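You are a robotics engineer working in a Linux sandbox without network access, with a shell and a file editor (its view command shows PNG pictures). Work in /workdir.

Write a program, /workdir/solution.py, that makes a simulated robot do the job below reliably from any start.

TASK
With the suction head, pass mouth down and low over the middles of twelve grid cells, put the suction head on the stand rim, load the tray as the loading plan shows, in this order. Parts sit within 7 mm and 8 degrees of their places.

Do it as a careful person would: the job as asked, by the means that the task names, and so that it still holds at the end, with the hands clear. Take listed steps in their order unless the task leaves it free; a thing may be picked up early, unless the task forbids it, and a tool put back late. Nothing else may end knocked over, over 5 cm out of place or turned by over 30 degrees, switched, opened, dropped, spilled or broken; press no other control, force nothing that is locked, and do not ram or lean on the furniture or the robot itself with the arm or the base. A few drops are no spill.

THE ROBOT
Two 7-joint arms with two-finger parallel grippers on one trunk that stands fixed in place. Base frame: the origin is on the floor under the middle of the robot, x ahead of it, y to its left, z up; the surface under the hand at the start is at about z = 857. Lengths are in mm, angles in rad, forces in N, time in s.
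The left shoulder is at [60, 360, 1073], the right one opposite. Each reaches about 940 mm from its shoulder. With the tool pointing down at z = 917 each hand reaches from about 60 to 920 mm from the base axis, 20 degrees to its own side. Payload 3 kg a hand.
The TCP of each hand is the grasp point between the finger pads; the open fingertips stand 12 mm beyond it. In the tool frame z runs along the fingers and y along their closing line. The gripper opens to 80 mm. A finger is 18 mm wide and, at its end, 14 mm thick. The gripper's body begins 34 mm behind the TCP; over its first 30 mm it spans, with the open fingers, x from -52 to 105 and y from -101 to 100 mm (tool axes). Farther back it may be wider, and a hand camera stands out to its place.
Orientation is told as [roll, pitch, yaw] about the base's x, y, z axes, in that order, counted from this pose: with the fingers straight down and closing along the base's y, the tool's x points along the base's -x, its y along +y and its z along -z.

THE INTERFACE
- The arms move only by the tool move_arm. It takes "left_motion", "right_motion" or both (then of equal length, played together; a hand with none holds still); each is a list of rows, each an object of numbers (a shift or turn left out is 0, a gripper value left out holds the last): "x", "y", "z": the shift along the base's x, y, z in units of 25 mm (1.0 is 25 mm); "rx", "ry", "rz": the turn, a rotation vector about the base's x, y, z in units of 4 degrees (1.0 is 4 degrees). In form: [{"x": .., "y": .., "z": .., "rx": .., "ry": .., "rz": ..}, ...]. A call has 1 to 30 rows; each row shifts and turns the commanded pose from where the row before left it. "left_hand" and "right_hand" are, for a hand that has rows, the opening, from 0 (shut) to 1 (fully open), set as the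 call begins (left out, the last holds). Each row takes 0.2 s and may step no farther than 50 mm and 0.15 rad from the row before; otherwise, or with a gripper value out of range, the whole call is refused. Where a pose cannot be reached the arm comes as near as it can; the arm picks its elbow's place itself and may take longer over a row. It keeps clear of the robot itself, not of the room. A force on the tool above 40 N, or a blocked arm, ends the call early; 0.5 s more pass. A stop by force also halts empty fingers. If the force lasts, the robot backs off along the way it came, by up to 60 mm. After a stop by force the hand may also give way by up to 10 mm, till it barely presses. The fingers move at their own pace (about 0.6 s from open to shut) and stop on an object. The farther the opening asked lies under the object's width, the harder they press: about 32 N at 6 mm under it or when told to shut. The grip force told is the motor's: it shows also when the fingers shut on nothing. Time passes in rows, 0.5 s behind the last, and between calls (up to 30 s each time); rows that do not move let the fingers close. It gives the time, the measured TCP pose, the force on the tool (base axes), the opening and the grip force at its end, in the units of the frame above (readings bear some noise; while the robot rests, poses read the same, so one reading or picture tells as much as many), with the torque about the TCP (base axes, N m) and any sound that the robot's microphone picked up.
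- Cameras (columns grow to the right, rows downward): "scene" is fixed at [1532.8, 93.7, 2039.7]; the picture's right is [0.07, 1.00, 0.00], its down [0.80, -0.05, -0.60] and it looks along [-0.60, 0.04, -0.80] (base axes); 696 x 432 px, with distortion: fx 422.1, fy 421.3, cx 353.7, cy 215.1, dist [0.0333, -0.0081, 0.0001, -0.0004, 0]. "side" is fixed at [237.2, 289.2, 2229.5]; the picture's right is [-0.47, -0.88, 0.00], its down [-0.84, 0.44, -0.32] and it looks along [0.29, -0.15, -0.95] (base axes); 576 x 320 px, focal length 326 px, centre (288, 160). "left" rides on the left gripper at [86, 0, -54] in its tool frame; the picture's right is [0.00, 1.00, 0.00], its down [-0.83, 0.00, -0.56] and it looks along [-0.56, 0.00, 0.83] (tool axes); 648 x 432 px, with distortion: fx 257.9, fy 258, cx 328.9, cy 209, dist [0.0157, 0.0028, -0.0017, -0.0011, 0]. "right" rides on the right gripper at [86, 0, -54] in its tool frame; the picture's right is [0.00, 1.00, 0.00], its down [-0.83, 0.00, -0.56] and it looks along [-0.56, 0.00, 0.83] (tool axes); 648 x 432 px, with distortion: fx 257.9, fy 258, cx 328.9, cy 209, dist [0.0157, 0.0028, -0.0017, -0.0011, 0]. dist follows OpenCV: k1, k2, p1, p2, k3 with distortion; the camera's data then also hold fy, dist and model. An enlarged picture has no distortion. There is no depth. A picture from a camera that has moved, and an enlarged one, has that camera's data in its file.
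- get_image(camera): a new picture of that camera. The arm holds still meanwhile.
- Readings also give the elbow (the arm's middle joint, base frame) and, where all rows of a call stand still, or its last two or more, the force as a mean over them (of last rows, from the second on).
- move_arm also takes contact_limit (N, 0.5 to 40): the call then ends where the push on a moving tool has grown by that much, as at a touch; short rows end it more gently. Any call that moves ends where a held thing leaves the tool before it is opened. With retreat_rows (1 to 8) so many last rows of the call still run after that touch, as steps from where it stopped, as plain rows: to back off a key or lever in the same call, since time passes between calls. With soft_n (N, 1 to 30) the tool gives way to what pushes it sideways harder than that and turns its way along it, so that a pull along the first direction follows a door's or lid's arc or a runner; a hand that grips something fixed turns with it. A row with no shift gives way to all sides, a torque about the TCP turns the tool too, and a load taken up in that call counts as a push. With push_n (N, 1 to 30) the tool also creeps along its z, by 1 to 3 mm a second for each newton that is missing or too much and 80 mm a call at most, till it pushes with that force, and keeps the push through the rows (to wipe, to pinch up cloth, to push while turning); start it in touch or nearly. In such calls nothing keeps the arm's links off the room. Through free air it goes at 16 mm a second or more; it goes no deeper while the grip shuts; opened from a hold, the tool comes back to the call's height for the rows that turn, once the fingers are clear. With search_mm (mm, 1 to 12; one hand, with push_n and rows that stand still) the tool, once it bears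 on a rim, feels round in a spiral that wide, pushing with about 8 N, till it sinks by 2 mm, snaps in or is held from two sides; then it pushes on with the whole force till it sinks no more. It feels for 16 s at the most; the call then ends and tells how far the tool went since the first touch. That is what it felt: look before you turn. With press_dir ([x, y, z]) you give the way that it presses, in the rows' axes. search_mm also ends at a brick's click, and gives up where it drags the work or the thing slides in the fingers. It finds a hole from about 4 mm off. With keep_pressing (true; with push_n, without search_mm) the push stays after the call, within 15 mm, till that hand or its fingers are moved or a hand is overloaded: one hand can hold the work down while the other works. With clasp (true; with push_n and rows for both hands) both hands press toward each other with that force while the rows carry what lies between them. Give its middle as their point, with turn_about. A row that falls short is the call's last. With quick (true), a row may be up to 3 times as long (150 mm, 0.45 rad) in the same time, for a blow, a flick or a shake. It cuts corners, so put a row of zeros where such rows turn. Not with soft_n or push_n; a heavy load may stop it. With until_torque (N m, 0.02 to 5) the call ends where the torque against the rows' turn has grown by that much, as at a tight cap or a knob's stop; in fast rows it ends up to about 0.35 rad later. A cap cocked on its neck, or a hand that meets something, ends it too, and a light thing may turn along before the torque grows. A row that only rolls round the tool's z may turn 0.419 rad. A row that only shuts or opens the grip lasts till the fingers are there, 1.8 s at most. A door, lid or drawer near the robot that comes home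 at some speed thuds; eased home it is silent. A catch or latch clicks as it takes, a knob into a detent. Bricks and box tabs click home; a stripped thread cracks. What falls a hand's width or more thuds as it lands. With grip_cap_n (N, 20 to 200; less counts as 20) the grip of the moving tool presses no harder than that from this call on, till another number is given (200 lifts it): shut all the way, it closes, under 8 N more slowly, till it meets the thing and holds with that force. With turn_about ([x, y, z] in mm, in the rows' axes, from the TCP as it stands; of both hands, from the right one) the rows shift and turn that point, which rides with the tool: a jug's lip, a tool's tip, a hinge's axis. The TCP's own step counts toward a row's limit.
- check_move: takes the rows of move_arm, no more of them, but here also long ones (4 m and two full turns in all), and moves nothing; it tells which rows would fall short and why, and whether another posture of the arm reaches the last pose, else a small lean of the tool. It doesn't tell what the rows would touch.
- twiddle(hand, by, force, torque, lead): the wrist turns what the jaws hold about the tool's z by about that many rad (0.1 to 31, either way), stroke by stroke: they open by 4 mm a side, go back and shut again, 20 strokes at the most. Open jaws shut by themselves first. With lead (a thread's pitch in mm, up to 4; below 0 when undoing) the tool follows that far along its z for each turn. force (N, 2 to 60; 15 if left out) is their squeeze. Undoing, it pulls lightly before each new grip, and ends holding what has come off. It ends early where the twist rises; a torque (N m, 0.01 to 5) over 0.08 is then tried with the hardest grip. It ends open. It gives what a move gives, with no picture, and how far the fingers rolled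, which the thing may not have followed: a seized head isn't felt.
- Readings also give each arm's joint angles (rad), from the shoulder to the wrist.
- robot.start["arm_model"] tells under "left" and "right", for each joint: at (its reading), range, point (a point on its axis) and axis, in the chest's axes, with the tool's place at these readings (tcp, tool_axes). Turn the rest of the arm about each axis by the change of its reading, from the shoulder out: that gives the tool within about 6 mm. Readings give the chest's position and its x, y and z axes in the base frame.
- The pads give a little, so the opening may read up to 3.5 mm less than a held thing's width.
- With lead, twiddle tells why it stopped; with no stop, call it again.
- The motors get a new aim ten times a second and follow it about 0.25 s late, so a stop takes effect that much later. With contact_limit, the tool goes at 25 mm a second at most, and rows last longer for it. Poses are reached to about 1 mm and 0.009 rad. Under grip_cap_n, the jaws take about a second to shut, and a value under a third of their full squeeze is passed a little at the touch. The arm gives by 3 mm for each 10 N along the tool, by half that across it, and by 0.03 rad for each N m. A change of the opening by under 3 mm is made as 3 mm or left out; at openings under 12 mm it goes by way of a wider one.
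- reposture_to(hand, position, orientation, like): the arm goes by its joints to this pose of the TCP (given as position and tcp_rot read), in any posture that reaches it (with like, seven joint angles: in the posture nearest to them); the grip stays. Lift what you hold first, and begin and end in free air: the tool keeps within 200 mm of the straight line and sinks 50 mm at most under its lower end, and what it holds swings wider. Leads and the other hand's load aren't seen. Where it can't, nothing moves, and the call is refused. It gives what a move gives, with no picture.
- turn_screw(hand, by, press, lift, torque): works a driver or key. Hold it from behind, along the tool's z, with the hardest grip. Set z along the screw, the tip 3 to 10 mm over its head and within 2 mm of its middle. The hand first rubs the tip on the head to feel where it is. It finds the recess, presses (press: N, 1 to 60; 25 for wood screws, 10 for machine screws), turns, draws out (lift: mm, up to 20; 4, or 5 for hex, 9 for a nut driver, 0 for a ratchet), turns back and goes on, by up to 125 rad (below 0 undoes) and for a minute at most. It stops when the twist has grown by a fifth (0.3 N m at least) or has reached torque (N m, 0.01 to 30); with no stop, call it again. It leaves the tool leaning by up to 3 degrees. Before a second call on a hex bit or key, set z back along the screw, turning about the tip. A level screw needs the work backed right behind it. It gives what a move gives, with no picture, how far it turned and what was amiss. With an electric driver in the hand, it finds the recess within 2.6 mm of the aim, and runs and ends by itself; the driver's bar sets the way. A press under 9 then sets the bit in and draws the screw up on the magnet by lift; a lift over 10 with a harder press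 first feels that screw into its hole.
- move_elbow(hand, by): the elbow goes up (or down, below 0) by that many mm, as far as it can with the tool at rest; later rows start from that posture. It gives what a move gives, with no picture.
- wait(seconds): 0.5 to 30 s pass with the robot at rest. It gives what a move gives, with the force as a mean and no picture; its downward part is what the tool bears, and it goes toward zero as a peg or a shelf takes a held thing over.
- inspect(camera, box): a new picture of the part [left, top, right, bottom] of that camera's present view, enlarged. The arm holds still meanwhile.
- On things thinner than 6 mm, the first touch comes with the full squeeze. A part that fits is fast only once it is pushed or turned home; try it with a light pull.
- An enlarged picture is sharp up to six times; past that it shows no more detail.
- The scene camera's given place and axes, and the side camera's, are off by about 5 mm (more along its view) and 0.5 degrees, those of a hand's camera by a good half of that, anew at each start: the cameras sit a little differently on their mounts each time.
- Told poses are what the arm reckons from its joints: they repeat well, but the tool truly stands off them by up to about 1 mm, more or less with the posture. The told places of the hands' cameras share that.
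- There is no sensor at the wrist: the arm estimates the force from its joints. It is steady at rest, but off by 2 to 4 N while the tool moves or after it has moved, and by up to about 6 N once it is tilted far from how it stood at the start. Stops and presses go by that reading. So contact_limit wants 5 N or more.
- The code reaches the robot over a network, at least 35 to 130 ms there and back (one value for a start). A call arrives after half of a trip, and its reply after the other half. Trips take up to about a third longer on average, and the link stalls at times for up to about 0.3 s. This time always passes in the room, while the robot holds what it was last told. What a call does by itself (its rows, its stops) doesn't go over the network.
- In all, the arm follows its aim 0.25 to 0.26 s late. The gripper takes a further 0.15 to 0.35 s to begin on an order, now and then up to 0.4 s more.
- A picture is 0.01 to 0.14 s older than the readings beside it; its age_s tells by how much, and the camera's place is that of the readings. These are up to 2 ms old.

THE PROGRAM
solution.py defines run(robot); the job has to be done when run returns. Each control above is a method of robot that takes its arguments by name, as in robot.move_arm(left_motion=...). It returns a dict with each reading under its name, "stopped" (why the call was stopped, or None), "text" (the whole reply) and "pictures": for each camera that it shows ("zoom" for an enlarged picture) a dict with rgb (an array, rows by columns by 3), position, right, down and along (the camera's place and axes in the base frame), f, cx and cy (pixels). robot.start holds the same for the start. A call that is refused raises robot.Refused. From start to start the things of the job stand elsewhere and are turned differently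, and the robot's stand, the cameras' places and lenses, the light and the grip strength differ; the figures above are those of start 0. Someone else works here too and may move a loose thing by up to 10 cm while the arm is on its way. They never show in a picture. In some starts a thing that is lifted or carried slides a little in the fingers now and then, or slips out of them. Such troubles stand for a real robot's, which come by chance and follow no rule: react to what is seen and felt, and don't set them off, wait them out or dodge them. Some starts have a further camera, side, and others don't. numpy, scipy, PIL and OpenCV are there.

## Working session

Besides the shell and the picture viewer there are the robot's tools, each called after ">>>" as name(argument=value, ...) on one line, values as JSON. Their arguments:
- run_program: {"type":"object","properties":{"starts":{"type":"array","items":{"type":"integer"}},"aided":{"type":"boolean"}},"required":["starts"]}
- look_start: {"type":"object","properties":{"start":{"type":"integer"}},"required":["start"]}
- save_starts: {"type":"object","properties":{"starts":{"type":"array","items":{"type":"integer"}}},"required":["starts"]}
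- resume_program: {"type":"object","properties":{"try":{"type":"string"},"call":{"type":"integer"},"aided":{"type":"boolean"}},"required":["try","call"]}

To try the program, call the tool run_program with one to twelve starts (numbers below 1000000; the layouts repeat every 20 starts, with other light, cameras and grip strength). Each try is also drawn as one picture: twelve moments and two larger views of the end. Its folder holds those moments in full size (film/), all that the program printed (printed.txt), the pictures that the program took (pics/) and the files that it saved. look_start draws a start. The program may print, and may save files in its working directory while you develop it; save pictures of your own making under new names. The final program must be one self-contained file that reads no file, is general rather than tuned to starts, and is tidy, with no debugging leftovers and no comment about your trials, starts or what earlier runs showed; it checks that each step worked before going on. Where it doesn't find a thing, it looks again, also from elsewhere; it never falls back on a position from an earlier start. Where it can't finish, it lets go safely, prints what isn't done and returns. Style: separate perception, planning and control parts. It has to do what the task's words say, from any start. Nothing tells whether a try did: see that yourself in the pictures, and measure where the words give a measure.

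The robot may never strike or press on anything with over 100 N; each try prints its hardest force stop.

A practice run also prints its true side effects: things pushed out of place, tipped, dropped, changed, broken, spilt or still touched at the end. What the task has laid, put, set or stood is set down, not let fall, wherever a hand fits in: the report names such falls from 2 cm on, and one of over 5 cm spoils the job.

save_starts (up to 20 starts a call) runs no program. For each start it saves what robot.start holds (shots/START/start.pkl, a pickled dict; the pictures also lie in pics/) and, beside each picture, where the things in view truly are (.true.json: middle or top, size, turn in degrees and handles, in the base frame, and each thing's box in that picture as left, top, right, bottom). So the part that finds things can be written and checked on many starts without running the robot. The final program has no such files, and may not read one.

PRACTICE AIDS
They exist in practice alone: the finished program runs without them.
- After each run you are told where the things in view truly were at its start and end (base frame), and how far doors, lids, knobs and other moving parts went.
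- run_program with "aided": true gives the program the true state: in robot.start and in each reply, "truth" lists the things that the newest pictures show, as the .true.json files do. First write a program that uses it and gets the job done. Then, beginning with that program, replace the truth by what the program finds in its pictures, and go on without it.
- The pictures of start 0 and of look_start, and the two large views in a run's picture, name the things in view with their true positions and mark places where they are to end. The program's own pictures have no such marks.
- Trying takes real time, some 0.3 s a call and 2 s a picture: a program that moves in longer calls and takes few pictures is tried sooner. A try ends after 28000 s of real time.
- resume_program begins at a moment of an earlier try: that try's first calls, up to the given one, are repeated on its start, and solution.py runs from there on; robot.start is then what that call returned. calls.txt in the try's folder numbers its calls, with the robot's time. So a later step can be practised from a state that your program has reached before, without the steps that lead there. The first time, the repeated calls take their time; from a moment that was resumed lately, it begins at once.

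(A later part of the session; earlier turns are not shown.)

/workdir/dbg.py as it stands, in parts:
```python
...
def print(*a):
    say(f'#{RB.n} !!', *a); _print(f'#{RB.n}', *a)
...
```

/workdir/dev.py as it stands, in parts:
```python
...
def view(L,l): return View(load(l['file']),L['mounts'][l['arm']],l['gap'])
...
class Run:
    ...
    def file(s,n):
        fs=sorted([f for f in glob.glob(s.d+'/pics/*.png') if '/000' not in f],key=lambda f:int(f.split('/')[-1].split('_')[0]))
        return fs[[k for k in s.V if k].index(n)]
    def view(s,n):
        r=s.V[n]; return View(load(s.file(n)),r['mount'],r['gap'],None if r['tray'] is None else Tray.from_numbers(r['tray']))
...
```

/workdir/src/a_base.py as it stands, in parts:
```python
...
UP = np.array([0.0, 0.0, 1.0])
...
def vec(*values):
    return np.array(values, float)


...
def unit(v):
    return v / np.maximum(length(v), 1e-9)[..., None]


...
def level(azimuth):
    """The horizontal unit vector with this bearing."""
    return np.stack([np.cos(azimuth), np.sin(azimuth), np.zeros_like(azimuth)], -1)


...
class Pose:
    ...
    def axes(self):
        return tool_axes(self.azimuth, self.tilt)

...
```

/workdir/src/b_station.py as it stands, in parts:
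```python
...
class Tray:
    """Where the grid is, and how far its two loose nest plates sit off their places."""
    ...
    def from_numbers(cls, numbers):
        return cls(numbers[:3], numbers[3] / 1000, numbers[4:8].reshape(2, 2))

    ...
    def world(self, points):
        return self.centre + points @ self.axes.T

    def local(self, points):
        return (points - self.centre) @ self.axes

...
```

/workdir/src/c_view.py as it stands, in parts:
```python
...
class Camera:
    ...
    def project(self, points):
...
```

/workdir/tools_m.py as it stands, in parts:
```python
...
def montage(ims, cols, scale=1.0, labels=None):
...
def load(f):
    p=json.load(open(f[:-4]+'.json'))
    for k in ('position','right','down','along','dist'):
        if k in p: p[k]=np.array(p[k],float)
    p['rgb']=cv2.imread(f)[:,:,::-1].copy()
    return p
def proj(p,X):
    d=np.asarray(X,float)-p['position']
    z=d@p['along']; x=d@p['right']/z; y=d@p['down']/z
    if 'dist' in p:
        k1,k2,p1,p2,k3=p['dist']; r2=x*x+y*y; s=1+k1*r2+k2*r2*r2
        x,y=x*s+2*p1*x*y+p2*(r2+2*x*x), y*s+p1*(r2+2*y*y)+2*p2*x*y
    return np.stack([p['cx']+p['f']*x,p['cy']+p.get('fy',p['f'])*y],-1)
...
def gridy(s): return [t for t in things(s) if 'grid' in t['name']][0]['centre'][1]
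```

```bash
cd /workdir && sed -n 250,490p src/j_job.py; cat dbg.py; cat build.sh ed.py dev.py t29.py
```

```text
        arm.go(arm.pose.shifted(45 * UP + 12 * inward), self.CARRY_STEP)
        fit = refind(arm.look(), part)
        if fit is None:
            merit, fit = self.examine(part)
            if merit < SURE:
                raise Astray(part)
        part.move_to(fit)

    def set_down(self, arm, part, placing):
        if placing.cost >= BLOCKED:
            raise Trouble(f"no place for the {part.kind}")
        tilt = None if abs(placing.pose.tilt - hold_of(arm.held)) < 0.01 else placing.pose.tilt
        self.carry(arm, part, placing.pose)
        self.check_hold(arm)
        self.lower(arm, self.over(arm, placing.spot - 4 * UP, placing.pose.azimuth, tilt))
        self.release(arm, part, placing.spot)

    def insert(self, arm, part, cell, azimuth):
        """Stands the held part in a cell, as deep as the fingers can follow it."""
        short = -50 * level(azimuth)
        for ahead, aside in ((0, 0), (0, 0), (2, 0), (-2, 0), (0, 2), (0, -2)):
            self.carry(arm, part, self.over(arm, arm.tray.seat(cell) + short, azimuth))
            self.check_tray(arm, self.check_hold(arm), part)
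            aim = arm.tray.seat(cell) + ahead * level(azimuth) + aside * level(azimuth + np.pi / 2)
            pose = self.over(arm, aim, azimuth)
            untouched = self.lower(arm, replace(pose, point=at_height(pose.point, max(pose.point[2], arm.tray.centre[2] + 16.5))))
            self.check_hold(arm)
            inside_cell = arm.held.in_room(arm.pose.point, arm.axes)
            off = inside_cell.foot - arm.tray.seat(cell)
            if length(off[:2]) < 4.5 and off[2] < (9 if untouched else 6.5) and inside_cell.lean < 0.1:
                self.release(arm, part, arm.tray.seat(cell))
                return
            self.rise(arm, arm.tray.centre[2] + 26 - inside_cell.bottom)
        raise Trouble(f"the {part.kind} does not go into its cell")

    def grip_for(self, part, cost_of_use):
        """The arm and the grip that serve a use best, or None."""
        choices = [(arm, best_grip(grips(arm.limb, self.tray, self.others(part), part, self.failed_grips),
                                   lambda grip: cost_of_use(arm, grip)))
                   for arm in self.arms if length(part.top - arm.limb.shoulder) < 970]
        return min((choice for choice in choices if choice[1]), key=lambda choice: choice[1].cost, default=None)

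    def spare_placing(self, arm, part, held, tilt=None):
        others = self.others(part)
        return plan_placing(arm.limb, self.tray, others, held, spare_spots(self.tray, others), tilt)

    def put_aside(self, arm, part):
        """Sets the held part down on the bare bench, upright if the hold allows it."""
        placing = self.spare_placing(arm, part, arm.held)
        if placing.cost >= BLOCKED:
            placing = self.spare_placing(arm, part, arm.held, arm.pose.tilt)
        self.set_down(arm, part, placing)

    def fetch(self, part, cost_of_use):
        """Gets the part into a hand and a hold fit for a use, if need be by way of the bench."""
        for _ in range(4):
            choice = (self.grip_for(part, lambda arm, grip: cost_of_use(arm, grip.held))
                      or self.grip_for(part, lambda arm, grip: self.spare_placing(arm, part, grip.held).cost)
                      or self.grip_for(part, lambda arm, grip: self.spare_placing(arm, part, grip.held, grip.pose.tilt).cost))
            if choice is None:
                break
            arm, grip = choice
            self.pick(arm, part, grip)
            if cost_of_use(arm, arm.held) < BLOCKED:
                return arm
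            self.put_aside(arm, part)
        raise Trouble(f"no hand gets a good grip on the {part.kind}")

    def let_go(self, part):
        """Leaves no hand holding the part."""
        for arm in self.arms:
            if arm.held:
                try:
                    self.put_aside(arm, part)
                except Trouble:
                    if arm.held:
                        arm.go(arm.pose.shifted(-130 * UP), contact_limit=self.TOUCH)
                        part.move_to(arm.held.in_room(arm.pose.point, arm.axes))
                        arm.open_to(release_gap(part))
                        self.rise(arm, self.HOVER)


# =============================================================================
# Control: the job
# =============================================================================

class Job(Handler):
    def __init__(self, robot):
        super().__init__(robot)
        self.plan = {}
        self.swept = False
        self.head_rests = False
        self.loaded = {}

    def missing(self, shape):
        """The kinds of the parts of this shape that are needed and not found."""
        lacking = Counter([*self.plan.values(), "suction head"]) - Counter(part.kind for part in self.parts)
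        return [kind for kind in lacking.elements() if SHAPES[kind] is shape]

    def find_missing(self, shapes):
        for shape in shapes:
            if kinds := self.missing(shape):
                self.search(kinds, [widened(HOME_AREAS[shape], margin) for margin in (0, 110, 280)])

    def survey(self):
        self.find_tray()
        for arm, shapes in zip(self.arms, ([BLANK], [BUSH, HEAD])):
            self.calibrate(arm)
            self.plan = self.plan or self.read_plan()
            self.find_missing(shapes)

    def attempt(self, step, part):
        """Does a step with a part. Where a part goes astray or slips out, looks for it."""
        try:
            step(part)
        except Dropped as slip:
            print(slip)
            part.move_to(slip.part)
            self.rise(slip.arm, 70)
            self.forget(part)
        except Astray as astray:
            print(astray)
            self.forget(astray.part)
        except (Trouble, self.robot.Refused) as trouble:
            print(trouble)
            self.let_go(part)

    def forget(self, part):
        """Gives up a part's place and looks for it round there, far and wide if it is needed."""
        self.parts.remove(part)
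        self.loaded = {cell: other for cell, other in self.loaded.items() if other is not part}
        self.head_rests &= part.shape is not HEAD
        x, y, _ = self.tray.local(part.middle)
        areas = [widened((x, x, y, y), margin) for margin in (125, 235, 400)] + [HOME_AREAS[part.shape]]
        self.search([part.kind], areas if part.kind in self.missing(part.shape) else areas[:1])

    def sweep_and_rest(self, head):
        def rest(arm, held):
            return plan_placing(arm.limb, self.tray, self.others(head), held, rim_spots(self.tray, self.others(head)))

        if self.swept:
            arm = self.fetch(head, lambda arm, held: rest(arm, held).cost)
        else:
            arm = self.fetch(head, lambda arm, held: sweep_cost(arm.limb, self.tray, self.others(head), held))
            self.sweep(arm, head)
        self.set_down(arm, head, rest(arm, arm.held))
        self.head_rests = self.on_rim(arm, head)

    def on_rim(self, arm, head):
        return head.lean < 0.14 and any(inside(arm.tray.local(head.foot), area, 25) for area in RIM_AREAS)

    def sweep(self, arm, head):
        stops = plan_sweep(arm.limb, arm.tray, self.others(head), arm.held)
        passed = 0
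        for k, (cell, azimuth) in enumerate(stops):
            pose = self.over(arm, arm.tray.middles([cell])[0] + SWEEP_HEIGHT * UP, azimuth)
            if k == 0:
                self.carry(arm, head, pose)
            arm.go(pose, 20)
            self.check_tray(arm, self.check_hold(arm), head)
            mouth = arm.held.in_room(arm.pose.point, arm.axes)
            off = mouth.foot - arm.tray.middles([cell])[0]
            passed += length(off[:2]) < 6 and off[2] < SWEEP_HEIGHT + 4 and mouth.lean < 0.15
        self.swept = passed >= SWEEP_COUNT
        if not self.swept:
            raise Trouble(f"the head passed well over only {passed} cells")

    def seated(self, arm, part, cell):
        off = part.top - arm.tray.seat(cell) - part.shape.height * UP
        return length(off[:2]) < 4.5 and abs(off[2]) < 6

    def load_cell(self, part, cell):
        def placing(arm, held):
            return plan_placing(arm.limb, arm.tray, self.others(part), held, arm.tray.seat(cell)[None])

        arm = self.fetch(part, lambda arm, held: placing(arm, held).cost if 0.1 < hold_of(held) < 0.92 else BLOCKED)
        self.insert(arm, part, cell, placing(arm, arm.held).pose.azimuth)
        if self.seated(arm, part, cell):
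            self.loaded[cell] = part

    def next_move(self, tries):
        """The cell to fill next and the part for it; strays in the tray come first."""
        moves = [(not inside(self.tray.local(part.middle), WELL_AREA), tries[cell], -cell[0] - cell[1] / 4,
                  length(part.top - self.tray.seat(cell)) + 200 * tries[part], cell, part)
                 for cell, kind in self.plan.items() if cell not in self.loaded and tries[cell] < 10
                 for part in self.parts if part.kind == kind and part not in self.loaded.values()]
        return min(moves, key=lambda move: move[:4])[4:] if moves else None

    def audit(self):
        """Looks once more at all that has been put down, and takes back what is not in its place."""
        arm = self.nearest_arms(self.tray.world(vec(0, -65, 0)))[0]
        views = self.look_over(arm, (-260, 140, -300, 100), 250, 0)
        cells = {part: cell for cell, part in self.loaded.items()}

        def in_place(merit, fit):
            return merit > SURE and (self.seated(arm, fit, cells[part]) if part in cells else self.on_rim(arm, fit))

        for part in [part for part in self.parts if part in cells or part.shape is HEAD]:
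            if not (in_place(*remeasure(views, part)) or in_place(*self.examine(part))):
                self.forget(part)

    def work(self):
        self.survey()
        tries = Counter()
        for _ in range(4):
            self.find_missing([HEAD, BLANK, BUSH])
            for _ in range(8):
                heads = [part for part in self.parts if part.shape is HEAD]
                if heads and not self.head_rests:
                    self.attempt(self.sweep_and_rest, heads[-1])
            if self.head_rests:
                while move := self.next_move(tries):
                    cell, part = move
                    tries.update(move)
                    self.attempt(lambda part: self.load_cell(part, cell), part)
                self.audit()
            if not self.undone():
                return

    def undone(self):
        steps = [] if self.swept else [f"passing the suction head over {SWEEP_COUNT} cells"]
        steps += [] if self.head_rests else ["putting the suction head on the rim"]
        steps += [] if self.plan else ["loading the tray"]
        return steps + [f"{kind} in row {row + 1}, column {column + 1}"
                        for (row, column), kind in self.plan.items() if (row, column) not in self.loaded]


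def run(robot):
    job = Job(robot)
    try:
        job.work()
    except (Trouble, robot.Refused) as trouble:
        print(f"stopped: {trouble}")
    for arm in job.arms:
        with suppress(Trouble, robot.Refused):
            job.park(arm)
    print("not done: " + "; ".join(job.undone()) if job.undone() else "done")


# ---------------------------------------------------------------- development trace
import pickle, time
np.set_printoptions(precision=1, suppress=True, linewidth=220)
LOG, VIEWS = [], []
def say(*a):
    LOG.append(' '.join(str(x) for x in a))
_run = run
class Rec:
    def __init__(s, robot):
        s.r = robot; s.start = robot.start; s.Refused = robot.Refused; s.n = 0; s.truth = None; s.t = 0
    def __getattr__(s, name):
        f = getattr(s.r, name)
        def g(**k):
            r = f(**k); s.n += 1; s.last = r
            if name in ('get_image', 'inspect'): s.truth = r.get('truth')
            else: s.t = r.get('time_s', s.t)
            if r.get('stopped'): say(f'  #{s.n} STOP', str(r['stopped'])[:130])
            for line in str(r.get('text', '')).split('\n'):
                if name == 'move_arm' and ('reach' in line or 'short' in line or ('sound' in line.lower())): say(f'  #{s.n} TEXT', line[:140])
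            return r
        return g
def err(part):
    T = RB.truth
    if not T: return ''
    T = [t for t in (T['things'] if isinstance(T, dict) else T) if 'centre' in t]
    t = min(T, key=lambda t: length(np.array(t['centre']) - part.middle))
    return f"err{part.middle - t['centre']} true tilt {t.get('tilt')}"
def desc(p): return f'{p.kind[:5]} top{p.top} lean {np.degrees(p.lean):.0f}'
def wrap(cls, name, before=None, after=None):
    f = getattr(cls, name) if isinstance(cls, type) else cls[name]
    def g(*a, **k):
        if before: before(*a, **k)
        r = f(*a, **k)
        if after: after(r, *a, **k)
        return r
    if isinstance(cls, type): setattr(cls, name, g)
    else: cls[name] = g
def _view(v, arm, picture):
    VIEWS.append(dict(n=RB.n, arm=arm.name, gap=arm.gap, mount=arm.mount.copy(), tray=arm.tray and arm.tray.numbers, held=arm.held and (arm.held.kind, arm.held.top, arm.held.axis),
                      parts=[(p.kind, p.top, p.axis) for p in JOB[0].parts], truth=RB.truth, q=arm.reading[arm.name + '_joint angles'], elbow=arm.reading[arm.name + '_elbow']))
JOB = []
wrap(Lookout, '__init__', lambda s, r: JOB.append(s))
wrap(Arm, 'view_of', None, _view)
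wrap(Lookout, 'calibrate', None, lambda r, s, arm: say(f'#{RB.n} cal {arm.name} {arm.mount} tray {arm.tray.numbers}'))
wrap(Lookout, 'read_plan', None, lambda r, s: say('plan', ' '.join(f'{c[0]}{c[1]}{k[:2]}' for c, k in r.items())))
wrap(globals(), 'find_parts', None, lambda r, views, kind, tray, area, lean, known: say(f'#{RB.n} find {kind[:5]} {np.round(area)} lean {lean:.2f}:', '; '.join(f'{desc(p)} s{m:.2f}' for m, p in r)))
wrap(Lookout, 'examine', None, lambda r, s, part: say(f'  #{RB.n} EXAMINE {desc(r[1])} s{r[0]:.2f} {err(r[1])}'))
wrap(globals(), 'remeasure', None, lambda r, views, part: say(f'  #{RB.n} remeasure {desc(r[1])} s{r[0]:.2f} {err(r[1])}'))
Q = lambda arm: np.array(arm.reading[arm.name + '_joint angles'])
wrap(Arm, 'untwist', lambda arm, pose: say(f'  #{RB.n} untwist {arm.name} from {Q(arm)}'), lambda r, arm, pose: say(f'      to {Q(arm)} off {length(arm.pose.point - pose.point):.0f}'))
wrap(Handler, 'pick', lambda s, arm, part, grip: say(f'#{RB.n} t{RB.t:.0f} PICK {arm.name} {desc(part)} tilt {grip.pose.tilt:.2f} swing {arm.limb.swing(grip.pose):.1f} hold {hold_of(grip.held):.2f} cost {grip.cost:.1f}'))
wrap(globals(), 'refind', None, lambda r, view, part, *a: r is None and say(f'  #{RB.n} refind failed {desc(part)} s{scores([view], [part])[0]:.2f}'))
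wrap(Lookout, 'review', None, lambda r, s, arm, part: say(f'  #{RB.n} review {desc(part)} {err(part)}'))
def _hold(v, s, arm):
    p = arm.held.in_room(arm.pose.point, arm.axes); v2 = v.clear; v.mask_hand(); sc = scores([v], [p])[0]; v.clear = v2
    say(f'  #{RB.n} hold {hold_of(arm.held):.2f} side {np.degrees(arm.held.axis[1]):.1f} top{arm.held.top} s{sc:.2f} gap {arm.gap:.1f} foot{arm.tray.local(p.foot)} lean {np.degrees(p.lean):.0f} q3 {arm.reading[arm.name + "_joint angles"][2]:.1f} {err(p)}')
wrap(Handler, 'check_hold', None, _hold)
wrap(globals(), 'measure_tray', None, lambda r, views, tray, filled=None, **k: filled is not None and say(f'      tray change {r[0].numbers - tray.numbers} share {r[1]:.2f}'))
wrap(Handler, 'insert', lambda s, arm, part, cell, az: say(f'  #{RB.n} INSERT {cell} seat{arm.tray.local(arm.tray.seat(cell))}'))
wrap(Handler, 'set_down', lambda s, arm, part, pl: say(f'  #{RB.n} SET at {pl.spot} tilt {pl.pose.tilt:.2f}'))
wrap(Handler, 'release', None, lambda r, s, arm, part, spot: say(f'  #{RB.n} released off{part.top - spot - part.shape.height * UP} lean {np.degrees(part.lean):.0f} {err(part)}'))
DROPS = 0
if DROPS:
    _carry, _survey, dropped = Handler.carry, Job.survey, Counter()
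    def survey(s):
        _survey(s); s.swept = s.head_rests = True; s.rng = np.random.default_rng(int(s.tray.centre[0] * 1000) % 9973)
    def carry(s, arm, part, goal):
        last = dropped['last']; dropped['last'] = 0
        if part.shape is HEAD or last == len(s.loaded) + 1 or abs(goal.tilt - arm.pose.tilt) > 0.3:
            dropped['last'] = last; return _carry(s, arm, part, goal)
        dropped['last'] = len(s.loaded) + 1
        path = plan_carry(arm.limb, arm.tray, s.others(part), arm.held, arm.pose, goal)
        k = int(len(path) * s.rng.uniform(0.35, 0.93)); arm.follow(path[:k], s.CARRY_STEP)
        held, arm.held = arm.held, None
        step = unit((path[min(k + 2, len(path) - 1)] - path[k - 1])[:3] * vec(1, 1, 0)) * 1.1
        arm.send([dict(x=-step[0], y=-step[1])] * 2 + [{}], arm.pose.azimuth)
        arm.send([dict(x=step[0], y=step[1])] * 3, arm.pose.azimuth, **{f'{arm.name}_hand': (held.shape.grip_width + 12) / 80})
        say(f'#{RB.n} TEST DROP at {arm.tray.local(arm.pose.point)}')
        raise Dropped(arm, held.in_room(arm.pose.point, arm.axes))
    Handler.carry, Job.survey, Job.audit = carry, survey, lambda s: None
_print = print
def print(*a):
    say(f'#{RB.n} !!', *a); _print(f'#{RB.n}', *a)
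def run(robot):
    global RB
    RB = Rec(robot); t0 = time.process_time()
    try:
        _run(RB)
    except Exception:
        import traceback; print(traceback.format_exc()[-900:])
    finally:
        say(f'end t{RB.t:.0f} calls {RB.n} cpu {time.process_time() - t0:.0f}')
        open('log.txt', 'w').write('\n'.join(LOG)); pickle.dump(VIEWS, open('views.pkl', 'wb'))
#!/bin/bash
# ./build.sh [final]
cd /workdir; out=""; for f in src/*.py; do cat $f | sed -e :a -e '/^\n*$/{$d;N;ba' -e '}'; echo; echo; done | sed -e :a -e '/^\n*$/{$d;N;ba' -e '}' > solution.py
[ "$1" = final ] || cat dbg.py >> solution.py
python -c "import ast;ast.parse(open('solution.py').read())"; wc -l solution.py
def sub(f,a,b,n=1):
    f=f if '.' in f else [x for x in __import__('glob').glob(f'src/{f}_*.py')][0]
    s=open(f).read(); assert s.count(a)>=1,(f,a); open(f,'w').write(s.replace(a,b,n))
def block(f,start,end,new):
    f=f if '.' in f else [x for x in __import__('glob').glob(f'src/{f}_*.py')][0]
    s=open(f).read(); i=s.index(start); j=s.index(end,i+1) if end else len(s); open(f,'w').write(s[:i]+new+s[j:])
import glob,pickle,time,sys,json
for f in sorted(glob.glob('src/[a-h]_*.py')): exec(compile(open(f).read(),f,'exec'))
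from tools_m import load,montage
import tools_m
np.set_printoptions(precision=1,suppress=True,linewidth=200)
def dataset(d):
    L=pickle.load(open(d+'/log.pkl','rb')); fs=[f for f in sorted(glob.glob(d+'/pics/*.png')) if '/000' not in f]
    for l,f in zip(L['log'],fs): l['file']=f
    return L
def view(L,l): return View(load(l['file']),L['mounts'][l['arm']],l['gap'])
def draw(v,parts,scale=1,col=(0,0,255)):
    im=cv2.resize(v.rgb[:,:,::-1].astype(np.uint8),None,fx=scale,fy=scale,interpolation=cv2.INTER_CUBIC)
    for p in parts:
        P,T,S=outline(p.shape,p.top[None],p.axis[None],v)
        for u in (v.project(P[0][S[0]])+.5)*scale:
            if abs(u).max()<1e4: cv2.circle(im,tuple(np.round(u*8).astype(int)),6,col,-1,cv2.LINE_AA,3)
    return im
def crop(v,p,half=45,scale=4,marks=True):
    im=draw(v,[p] if marks else [],scale); u=((v.project(p.middle)+.5)*scale)
    return cv2.getRectSubPix(im,(2*half*scale,)*2,tuple(u))
class Run:
    def __init__(s,d):
        s.d=glob.glob('runs/'+d+'*')[0] if not d.startswith('runs') else d; s.V={v['n']:v for v in pickle.load(open(s.d+'/views.pkl','rb'))}
    def file(s,n):
        fs=sorted([f for f in glob.glob(s.d+'/pics/*.png') if '/000' not in f],key=lambda f:int(f.split('/')[-1].split('_')[0]))
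        return fs[[k for k in s.V if k].index(n)]
    def view(s,n):
        r=s.V[n]; return View(load(s.file(n)),r['mount'],r['gap'],None if r['tray'] is None else Tray.from_numbers(r['tray']))
    def parts(s,n): return [Part(*p) for p in s.V[n]['parts']]
    def near(s,n,p): return min(s.parts(n),key=lambda q:length(q.top-vec(*p)))
    def held(s,n):
        v=s.view(n); return Part(*s.V[n]['held']).in_room(v.tool_point,v.tool_axes)
from dev import *
R=Run('016_start18'); R2=Run('016_start10')
def overlay(v,tray,boxes,scale=1):
    im=cv2.resize(v.rgb[:,:,::-1].astype(np.uint8),None,fx=scale,fy=scale,interpolation=cv2.INTER_CUBIC)
    for b in boxes:
        C=lattice(b[0:2],b[2:4],b[4:6])
        for i in range(8):
            for j in (1,2,4):
                if not i&j:
                    for u in (v.project(tray.world(np.linspace(C[i],C[i|j],40)))+.5)*scale:
                        if abs(u).max()<4000: cv2.circle(im,tuple(u.astype(int)),0,(0,0,255),-1)
    return im
if __name__=='__main__':
    ims=[]
    for r,n in ((R,13),(R2,10),(R,25),(R,21)):
        v=r.view(n); ims.append(overlay(v,v.tray,[],1.25))
    cv2.imwrite('v/a.png',np.vstack([np.hstack(ims[:2]),np.hstack(ims[2:])]))
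```

View /workdir/start0/pics/000_scene.png

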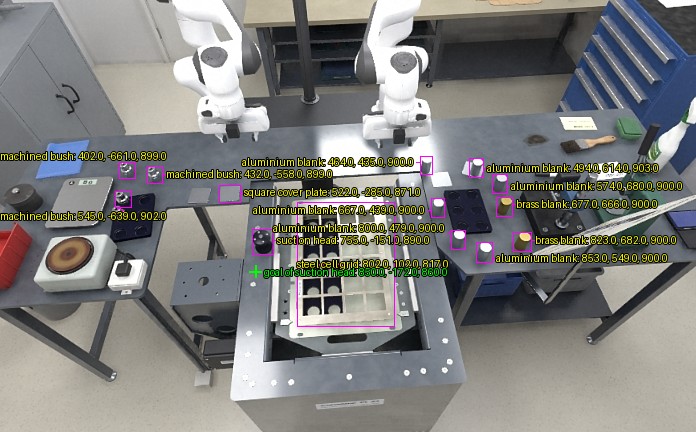

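```bash
cd /workdir && cat tools_m.py | head -50; python - <<'E'
import json,glob
d=json.load(open(glob.glob('shots/18/pics/*scene*.true.json')[0]))
T=d['things'] if isinstance(d,dict) else d
for t in T: print({k:v for k,v in t.items() if k not in('box',)})
E
```

```text
import cv2, numpy as np, pickle, json, glob
def montage(ims, cols, scale=1.0, labels=None):
    ims=[cv2.resize(i,None,fx=scale,fy=scale,interpolation=cv2.INTER_AREA if scale<1 else cv2.INTER_CUBIC) if scale!=1 else i.copy() for i in ims]
    h=max(i.shape[0] for i in ims); w=max(i.shape[1] for i in ims)
    rows=(len(ims)+cols-1)//cols
    out=np.zeros((rows*h,cols*w,3),np.uint8)
    for k,i in enumerate(ims):
        if i.ndim==2: i=cv2.cvtColor(i,cv2.COLOR_GRAY2BGR)
        if labels: cv2.putText(i,str(labels[k]),(4,16),0,0.55,(0,0,255),2)
        out[k//cols*h:k//cols*h+i.shape[0],k%cols*w:k%cols*w+i.shape[1]]=i
    return out
def load(f):
    p=json.load(open(f[:-4]+'.json'))
    for k in ('position','right','down','along','dist'):
        if k in p: p[k]=np.array(p[k],float)
    p['rgb']=cv2.imread(f)[:,:,::-1].copy()
    return p
def proj(p,X):
    d=np.asarray(X,float)-p['position']
    z=d@p['along']; x=d@p['right']/z; y=d@p['down']/z
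    if 'dist' in p:
        k1,k2,p1,p2,k3=p['dist']; r2=x*x+y*y; s=1+k1*r2+k2*r2*r2
        x,y=x*s+2*p1*x*y+p2*(r2+2*x*x), y*s+p1*(r2+2*y*y)+2*p2*x*y
    return np.stack([p['cx']+p['f']*x,p['cy']+p.get('fy',p['f'])*y],-1)
def rect(p,cx,cy,z,hx,hy,s):
    xs=cx+hx-np.arange(int(2*hx*s))/s; ys=cy+hy-np.arange(int(2*hy*s))/s
    X=np.stack(np.broadcast_arrays(xs[:,None],ys[None,:],z),-1)
    uv=proj(p,X).astype(np.float32)
    return cv2.remap(p['rgb'][:,:,::-1],uv[...,0],uv[...,1],cv2.INTER_CUBIC)
def things(s):
    T={}
    for f in glob.glob(f'shots/{s}/pics/*.true.json'):
        for t in json.load(open(f))['things']: T[(t['name'],tuple(t.get('centre',t.get('top'))))]=t
    return list(T.values())
def gridy(s): return [t for t in things(s) if 'grid' in t['name']][0]['centre'][1]
{'name': 'suction head', 'centre': [693.0, -468.0, 890.0], 'size': [57.0, 57.0, 60.0], 'yaw': 178.0, 'tilt': 0, 'foot_top_z': [860.0, 920.0]}
{'name': 'steel cell grid', 'centre': [802.0, -198.0, 817.0], 'size': [290.0, 448.0, 45.0], 'yaw': -90.0, 'tilt': 0, 'foot_top_z': [795.0, 840.0]}
{'name': 'stand rim', 'top': [850.0, -472.0, 860.0], 'size': [72.0, 480.0], 'yaw': -90.0}
{'name': 'aluminium blank', 'centre': [542.0, 215.0, 902.0], 'size': [35.0, 35.0, 60.0], 'yaw': -51.0, 'tilt': 10, 'foot_top_z': [869.0, 936.0]}
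{'name': 'aluminium blank', 'centre': [798.0, 245.0, 900.0], 'size': [35.0, 35.0, 60.0], 'yaw': 115.0, 'tilt': 0, 'foot_top_z': [870.0, 930.0]}
{'name': 'aluminium blank', 'centre': [862.0, 453.0, 900.0], 'size': [35.0, 35.0, 60.0], 'yaw': 58.0, 'tilt': 0, 'foot_top_z': [870.0, 930.0]}
{'name': 'aluminium blank', 'centre': [861.0, 372.0, 900.0], 'size': [35.0, 35.0, 60.0], 'yaw': 129.0, 'tilt': 0, 'foot_top_z': [870.0, 930.0]}
{'name': 'aluminium blank', 'centre': [806.0, 161.0, 900.0], 'size': [35.0, 35.0, 60.0], 'yaw': 178.0, 'tilt': 0, 'foot_top_z': [870.0, 930.0]}
{'name': 'aluminium blank', 'centre': [747.0, 362.0, 900.0], 'size': [35.0, 35.0, 60.0], 'yaw': -148.0, 'tilt': 0, 'foot_top_z': [870.0, 930.0]}
{'name': 'brass blank', 'centre': [890.0, 240.0, 900.0], 'size': [35.0, 35.0, 60.0], 'yaw': -125.0, 'tilt': 0, 'foot_top_z': [870.0, 930.0]}
{'name': 'brass blank', 'centre': [537.0, 382.0, 900.0], 'size': [35.0, 35.0, 60.0], 'yaw': 126.0, 'tilt': 0, 'foot_top_z': [870.0, 930.0]}
{'name': 'machined bush', 'centre': [533.0, -923.0, 902.0], 'size': [35.0, 35.0, 58.0], 'yaw': -90.0, 'tilt': 0, 'foot_top_z': [873.0, 931.0]}
{'name': 'machined bush', 'centre': [500.0, -806.0, 899.0], 'size': [35.0, 35.0, 58.0], 'yaw': -110.0, 'tilt': 0, 'foot_top_z': [870.0, 928.0]}
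{'name': 'machined bush', 'centre': [418.0, -878.0, 899.0], 'size': [35.0, 35.0, 58.0], 'yaw': 54.0, 'tilt': 0, 'foot_top_z': [870.0, 928.0]}
{'name': 'gauge power key', 'centre': [674.0, 520.0, 1021.0], 'handles': [[673.0, 520.0, 1021.0]], 'moves': 'slides', 'axis': [1.0, 0.0, 0.0], 'now': -0.0, 'shut_open': [0.0, 2.0]}
{'name': 'marker pen', 'centre': [530.0, 600.0, 879.0], 'size': [135.0, 20.0, 18.0], 'yaw': -98.0, 'tilt': 0, 'foot_top_z': [870.0, 888.0]}
```

```bash
cd /workdir && cat > t31.py <<'E'
from dev import *
import os
for d in ('016_start18','016_start10','016_start4'):
    R=Run(d)
    for n,r in R.V.items():
        if n and r['arm']=='left' and r['tray'] is not None:
            pic=json.load(open(R.file(n)[:-4]+'.json')); T=Tray.from_numbers(r['tray'])
            o=T.local(vec(*pic['position'])); a=vec(*pic['along'])
            if o[1]>380 and o[2]>200: print(d,n,o.round(),a.round(2),round(pic['f']))
E
python t31.py | head -60
```

```text
016_start18 13 [-211.  391.  306.] [ 0.8  0.6 -0.3] 258
016_start18 14 [-211.  391.  306.] [ 0.8  0.6 -0.3] 484
016_start18 17 [-344.  393.  309.] [-0. -0. -1.] 258
016_start18 19 [-344.  598.  310.] [-0.  -0.1 -1. ] 258
016_start18 21 [-156.  597.  310.] [-0.2 -0.  -1. ] 258
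016_start18 23 [-154.  393.  310.] [-0.1  0.  -1. ] 258
016_start18 25 [ 35. 392. 310.] [-0.  0. -1.] 258
016_start18 30 [ 34. 597. 310.] [-0. -0. -1.] 258
016_start18 191 [ 46. 438. 250.] [-0.1  0.  -1. ] 258
016_start18 196 [ 46. 437. 200.] [-0.1  0.  -1. ] 258
016_start18 246 [-50. 568. 262.] [ 0.1  0.3 -0.9] 258
016_start18 252 [ -2. 510. 309.] [-0. -0. -1.] 258
016_start18 254 [ -3. 634. 309.] [ 0.  -0.1 -1. ] 258
016_start18 256 [ 73. 630. 309.] [-0.3 -0.3 -0.9] 258
016_start18 258 [ 72. 513. 309.] [-0.1 -0.  -1. ] 258
016_start18 261 [ 96. 441. 263.] [ 0.3  0.  -1. ] 258
016_start18 266 [ 97. 441. 212.] [ 0.3  0.  -0.9] 258
016_start18 278 [ 68. 580. 262.] [ 0.2  0.2 -1. ] 258
016_start18 283 [ 70. 581. 212.] [ 0.2  0.2 -1. ] 258
016_start18 335 [-251.  626.  251.] [-0.  -0.1 -1. ] 258
016_start18 341 [-252.  627.  201.] [-0.  -0.1 -1. ] 258
016_start18 354 [-48. 576. 259.] [ 0.1  0.2 -1. ] 258
016_start18 359 [-48. 577. 212.] [ 0.1  0.2 -1. ] 258
016_start10 10 [-212.  391.  305.] [ 0.8  0.6 -0.3] 258
016_start10 11 [-212.  391.  305.] [ 0.8  0.6 -0.3] 481
016_start10 14 [-344.  393.  310.] [-0.  -0.1 -1. ] 258
016_start10 16 [-346.  598.  310.] [-0. -0. -1.] 258
016_start10 18 [-154.  597.  309.] [-0.1 -0.  -1. ] 258
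016_start10 20 [-156.  392.  310.] [-0. -0. -1.] 258
016_start10 22 [ 35. 393. 310.] [-0.1 -0.  -1. ] 258
016_start10 24 [ 35. 598. 310.] [-0. -0. -1.] 258
016_start10 201 [ 39. 429. 250.] [-0.  -0.1 -1. ] 258
016_start10 206 [ 40. 429. 200.] [-0.  -0.1 -1. ] 258
016_start10 222 [-18. 426. 254.] [-0.1 -0.  -1. ] 258
016_start10 227 [-16. 428. 200.] [-0.1 -0.  -1. ] 258
016_start10 239 [-200.  386.  245.] [-0.2 -0.  -1. ] 258
016_start10 257 [ 61. 497. 251.] [-0.1 -0.1 -1. ] 258
016_start10 295 [-217.  481.  248.] [-0.2 -0.  -1. ] 258
016_start10 316 [-126.  580.  251.] [-0.1 -0.  -1. ] 258
016_start10 335 [ 68. 541. 259.] [ 0.1  0.1 -1. ] 258
016_start10 340 [ 68. 542. 208.] [ 0.1  0.1 -1. ] 258
016_start4 10 [-212.  390.  304.] [ 0.8  0.6 -0.3] 258
016_start4 11 [-212.  390.  304.] [ 0.8  0.6 -0.3] 480
016_start4 14 [-344.  393.  310.] [-0.  -0.1 -1. ] 258
016_start4 16 [-345.  598.  310.] [-0. -0. -1.] 258
016_start4 18 [-155.  598.  310.] [-0. -0. -1.] 258
016_start4 20 [-155.  392.  310.] [-0. -0. -1.] 258
016_start4 22 [ 36. 392. 309.] [-0.1 -0.  -1. ] 258
016_start4 24 [ 35. 598. 310.] [-0. -0. -1.] 258
```

```bash
cd /workdir && cat > t32.py <<'E'
from dev import *
R=Run('016_start18')
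ims=[]
for n in (13,21,30,256):
    v=R.view(n); im=cv2.resize(v.rgb[:,:,::-1].astype(np.uint8),None,fx=1.5,fy=1.5,interpolation=cv2.INTER_CUBIC)
    for x in range(0,648,50):
        cv2.putText(im,str(x),(int(x*1.5),10),0,0.35,(0,0,255),1); cv2.line(im,(int(x*1.5),0),(int(x*1.5),5),(0,0,255))
    for y in range(0,432,50):
        cv2.putText(im,str(y),(6,int(y*1.5)+4),0,0.35,(0,0,255),1); cv2.line(im,(0,int(y*1.5)),(5,int(y*1.5)),(0,0,255))
    ims.append(im)
cv2.imwrite('v/a.png',np.vstack([np.hstack(ims[:2]),np.hstack(ims[2:])]))
E
python t32.py
```

```text
(no output)
```

View /workdir/v/a.png

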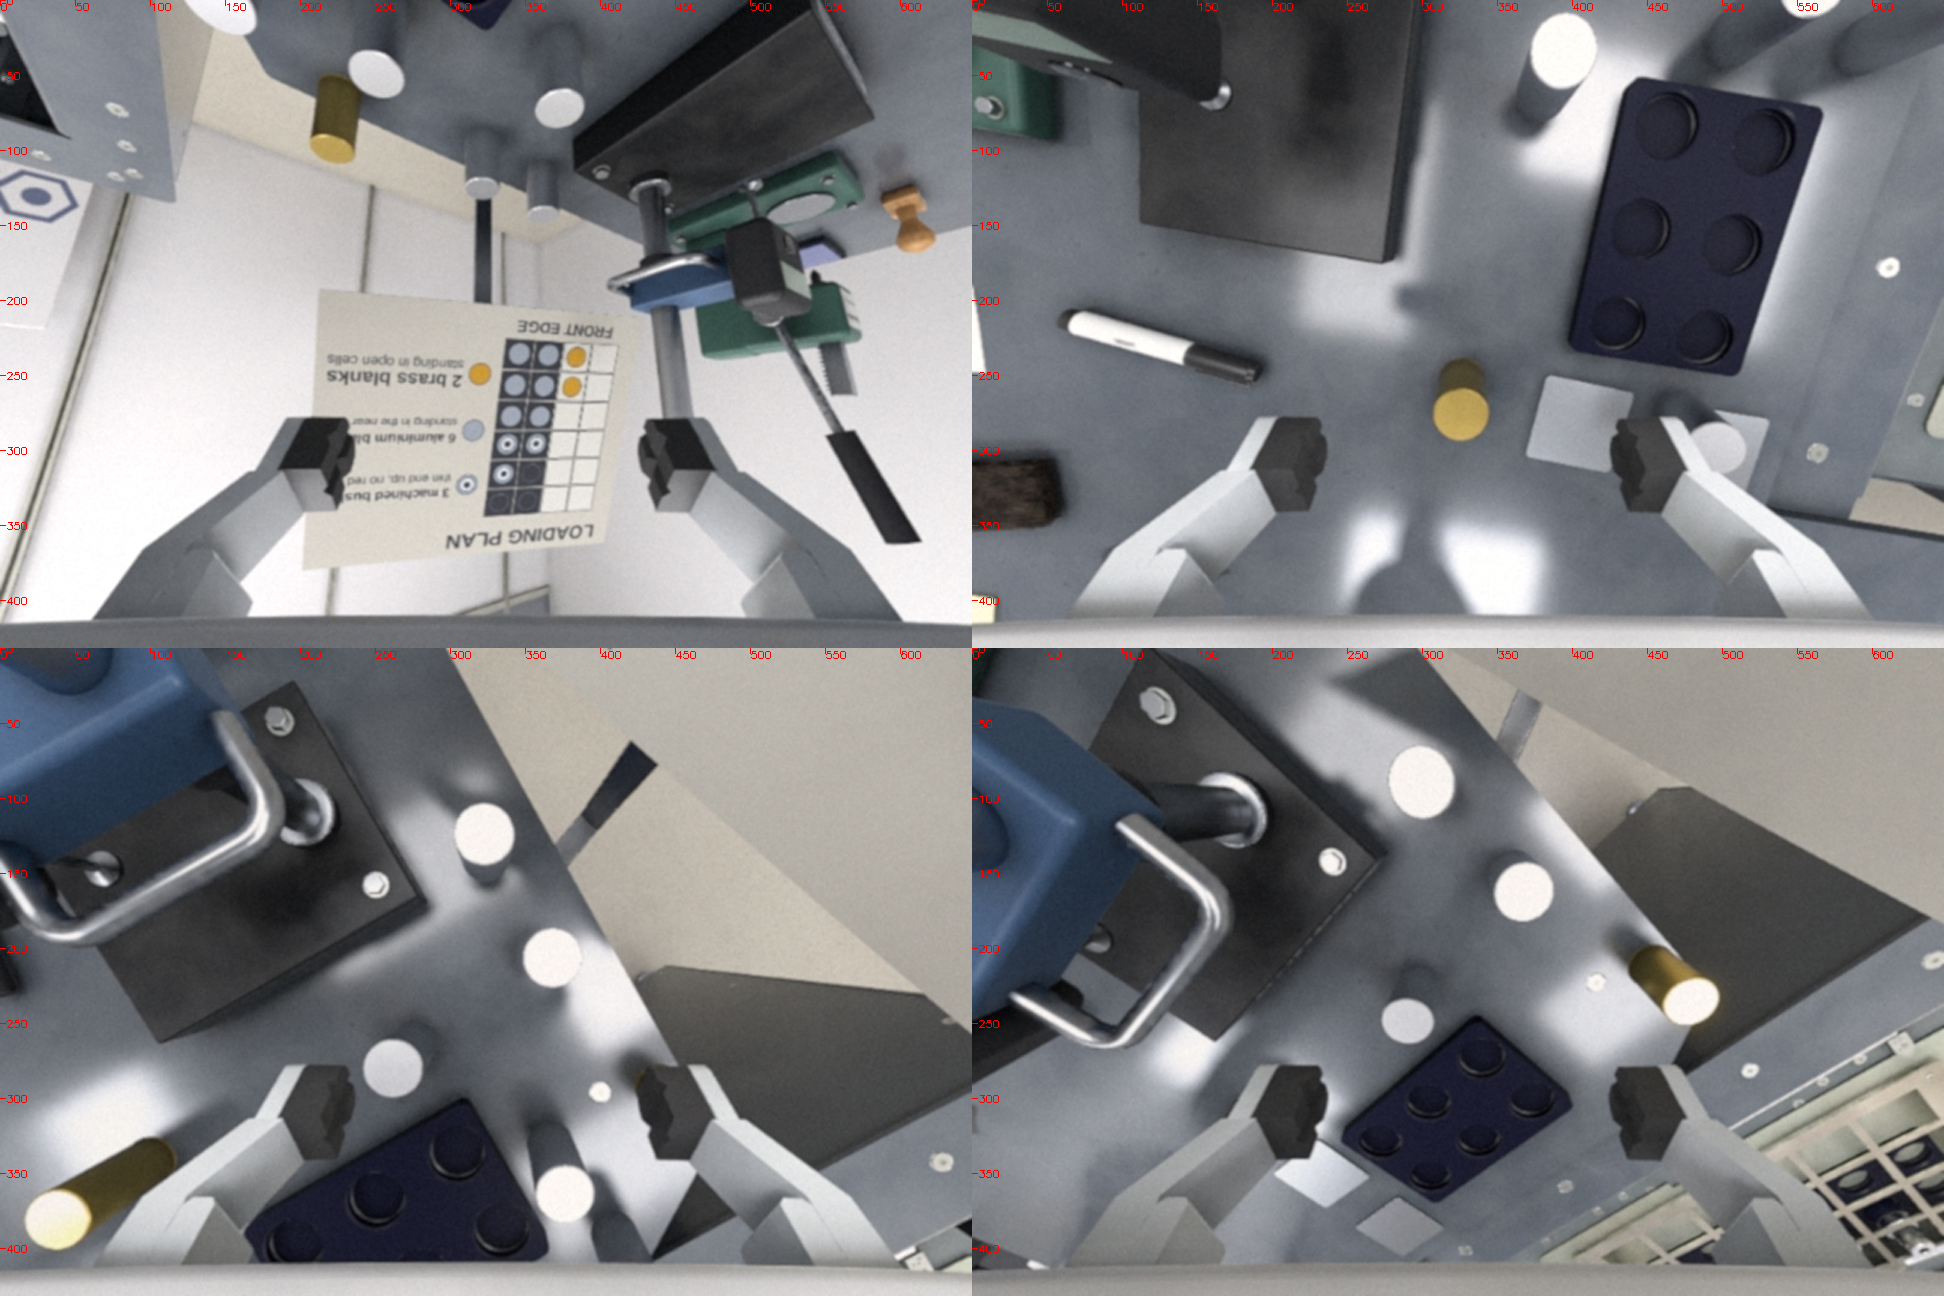

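```bash
cd /workdir && cat > t33.py <<'E'
from dev import *
from scipy.optimize import least_squares
R=Run('016_start18'); V={n:R.view(n) for n in (13,21,30,256)}; off={13:(0,0),21:(972,0),30:(0,648),256:(972,648)}; T=V[13].tray
px=lambda n,u:(vec(*u)-off[n]+.5)/1.5-.5
def tri(**k):
    f=lambda p:np.concatenate([V[int(n[1:])].project(T.world(p))-px(int(n[1:]),u) for n,u in k.items()])
    r=least_squares(f,vec(0,700,100)); return r.x.round(),abs(r.fun).max().round(1)
def ray(n,u):
    v=V[n]; f=lambda p:v.project(v.origin+v.axes@np.r_[p,1]*100)-px(n,u); p=least_squares(f,vec(0,0)).x
    return T.local(v.origin),unit(v.axes@np.r_[p,1])@T.axes
def atz(n,u,z):
    o,d=ray(n,u); return (o+d*(z-o[2])/d[2]).round()
print('A',tri(v30=(422,903),v256=(1381,857),v13=(574,163)))
print('B',tri(v21=(1385,261),v30=(161,1042),v256=(1213,1039)))
print('C',tri(v21=(1141,221),v13=(873,117)))
print('col',tri(v30=(300,812),v256=(1232,808),v13=(650,188)))
print('h far',tri(v30=(272,822),v256=(1220,910),v13=(612,284)))
print('h near',tri(v30=(62,935),v256=(1105,1040),v13=(690,259)))
print('r far',tri(v30=(222,715),v256=(1125,822),v13=(632,290)))
print('r near',tri(v30=(8,860),v256=(1018,997),v13=(712,263)))
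print('post',tri(v30=(643,754),v13=(483,302)))
print('D',atz(30,(295,682),70))
# board: plane through the bottom line
def line_plane(n,a,b):
    o,d=ray(n,a); _,e=ray(n,b); N=unit(np.cross(d,e)); return N,N@o
for N,c in (line_plane(30,(630,742),(972,1030)),line_plane(256,(1560,648),(1944,915))):
    for u in ((320,289),(645,315)):
        o,d=ray(13,u); print('bottom',(o+d*(c-N@o)/(N@d)).round())
for u in ((605,541),(303,569)): print(ray(13,u))
import pickle; 
def board(p):
    c,yaw,lean,w,h=p[:3],p[3],p[4],p[5],p[6]; a=level(np.array(yaw)); up=np.cos(lean)*UP+np.sin(lean)*np.cross(a,UP)
    return np.array([c-a*w/2,c+a*w/2,c+a*w/2+up*h,c-a*w/2+up*h])
def f(p):
    B=board(p); r=[V[13].project(T.world(b))-px(13,u) for b,u in zip(B,((320,289),(645,315),(605,541),(303,569)))]
    N,c=line_plane(30,(630,742),(972,1030)); N2,c2=line_plane(256,(1560,648),(1944,915))
    return np.r_[np.ravel(r),B[:2]@N-c,B[:2]@N2-c2]
r=least_squares(f,vec(200,700,150,1.9,0.3,500,350)); print(r.x.round(2),r.fun); print(board(r.x))
E
python t33.py
```

```text
A (array([  8., 645.,  57.]), np.float64(2.2))
B (array([-179.,  646.,   67.]), np.float64(1.5))
C (array([-180.,  797.,   65.]), np.float64(0.3))
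col (array([-27., 722.,  75.]), np.float64(1.0))
h far (array([ -9., 665., 187.]), np.float64(2.0))
h near (array([-83., 667., 189.]), np.float64(2.6))
r far (array([ -6., 700., 187.]), np.float64(2.1))
r near (array([-86., 696., 187.]), np.float64(6.5))
post (array([111., 626., 178.]), np.float64(7.7))
D [  9. 792.  70.]
bottom [169. 461. 184.]
bottom [ 43. 801. 182.]
bottom [168. 460. 185.]
bottom [ 64. 835. 171.]
(array([-213.6,  387.7,  308.5]), array([0.6, 0.7, 0.2]))
(array([-213.6,  387.7,  308.5]), array([0.9, 0.2, 0.3]))
[113.3 639.3 177.2   1.9   0.4 371.3 306.5] [  2.   -3.8  -1.5   0.2  -0.5  -1.1  -1.5   0.6   0.8 -11.5  -2.3  11.6]
[[171.9 463.1 177.2]
 [ 54.8 815.4 177.2]
 [172.3 854.5 457.6]
 [289.4 502.2 457.6]]
```

```bash
cd /workdir && cat >> t33.py <<'E'
S={k:load(glob.glob(f'shots/18/pics/*{k}.png')[0]) for k in ('scene','side')}
print(T.centre)
ims=[]
for k,p in S.items():
    im=cv2.resize(p['rgb'][:,:,::-1],None,fx=4,fy=4,interpolation=cv2.INTER_CUBIC)
    U=(tools_m.proj(p,T.world(board(r.x))))*4
    cv2.polylines(im,[U.astype(np.int32)],True,(0,0,255),1)
    for q in ((8,645,66),(-179,646,66),(-180,797,66),(9,797,66),(-27,722,335),(-9,665,187),(-83,667,189)):
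        cv2.circle(im,tuple((tools_m.proj(p,T.world(vec(*q)))*4).astype(int)),3,(0,255,0),-1)
    c=U.mean(0); ims.append(cv2.getRectSubPix(im,(800,800),tuple(c)))
cv2.imwrite('v/a.png',np.hstack(ims))
E
python t33.py | tail -1
```

```text
[ 802.2 -200.2  840.7]
```

View /workdir/v/a.png

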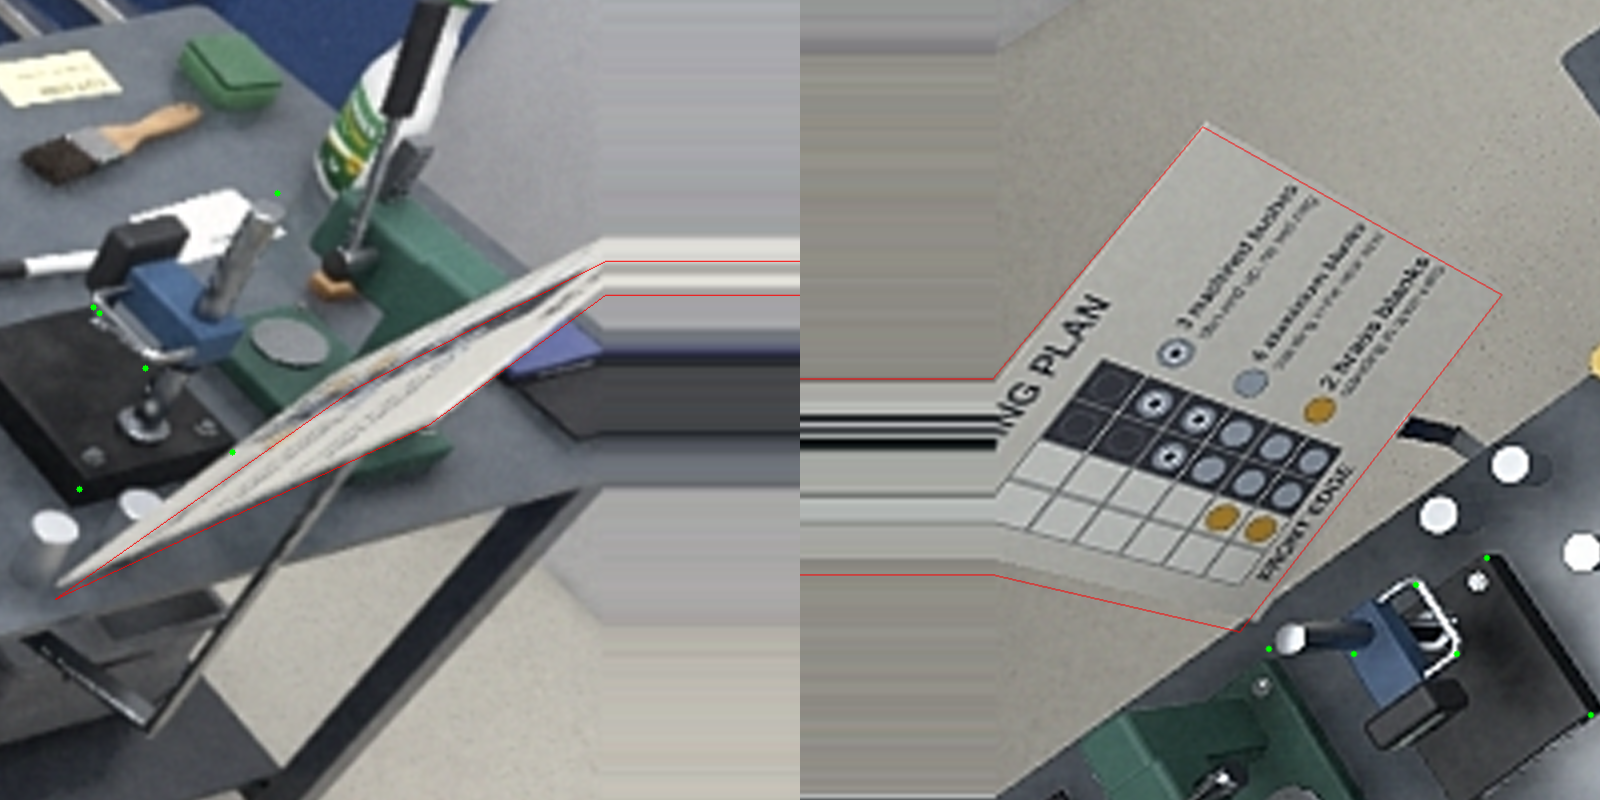

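```bash
cd /workdir && cat > t34.py <<'E'
from dev import *
B=np.array([[171.9,463.1,177.2],[54.8,815.4,177.2],[172.3,854.5,457.6],[289.4,502.2,457.6]])
ims=[]
for s in (0,1,2,3,4,5,9,10,11,13,16,19):
    gy=tools_m.gridy(s); C=vec(802,gy,840)
    for k in ('scene',):
        p=load(glob.glob(f'shots/{s}/pics/*{k}.png')[0])
        im=cv2.resize(p['rgb'][:,:,::-1],None,fx=2,fy=2,interpolation=cv2.INTER_CUBIC)
        U=tools_m.proj(p,B+C)*2
        cv2.polylines(im,[U.astype(np.int32)],True,(0,0,255),1)
        for q in ((8,645,66),(-179,646,66),(-180,797,66),(9,797,66),(-27,722,335),(-9,665,187),(-83,667,189)):
            cv2.circle(im,tuple((tools_m.proj(p,C+vec(*q))*2).astype(int)),2,(0,255,0),-1)
        ims.append(cv2.getRectSubPix(im,(400,330),tuple(tools_m.proj(p,C+vec(0,680,170))*2)))
cv2.imwrite('v/a.png',montage(ims,4,1,[0,1,2,3,4,5,9,10,11,13,16,19]))
E
python t34.py
```

```text
(no output)
```

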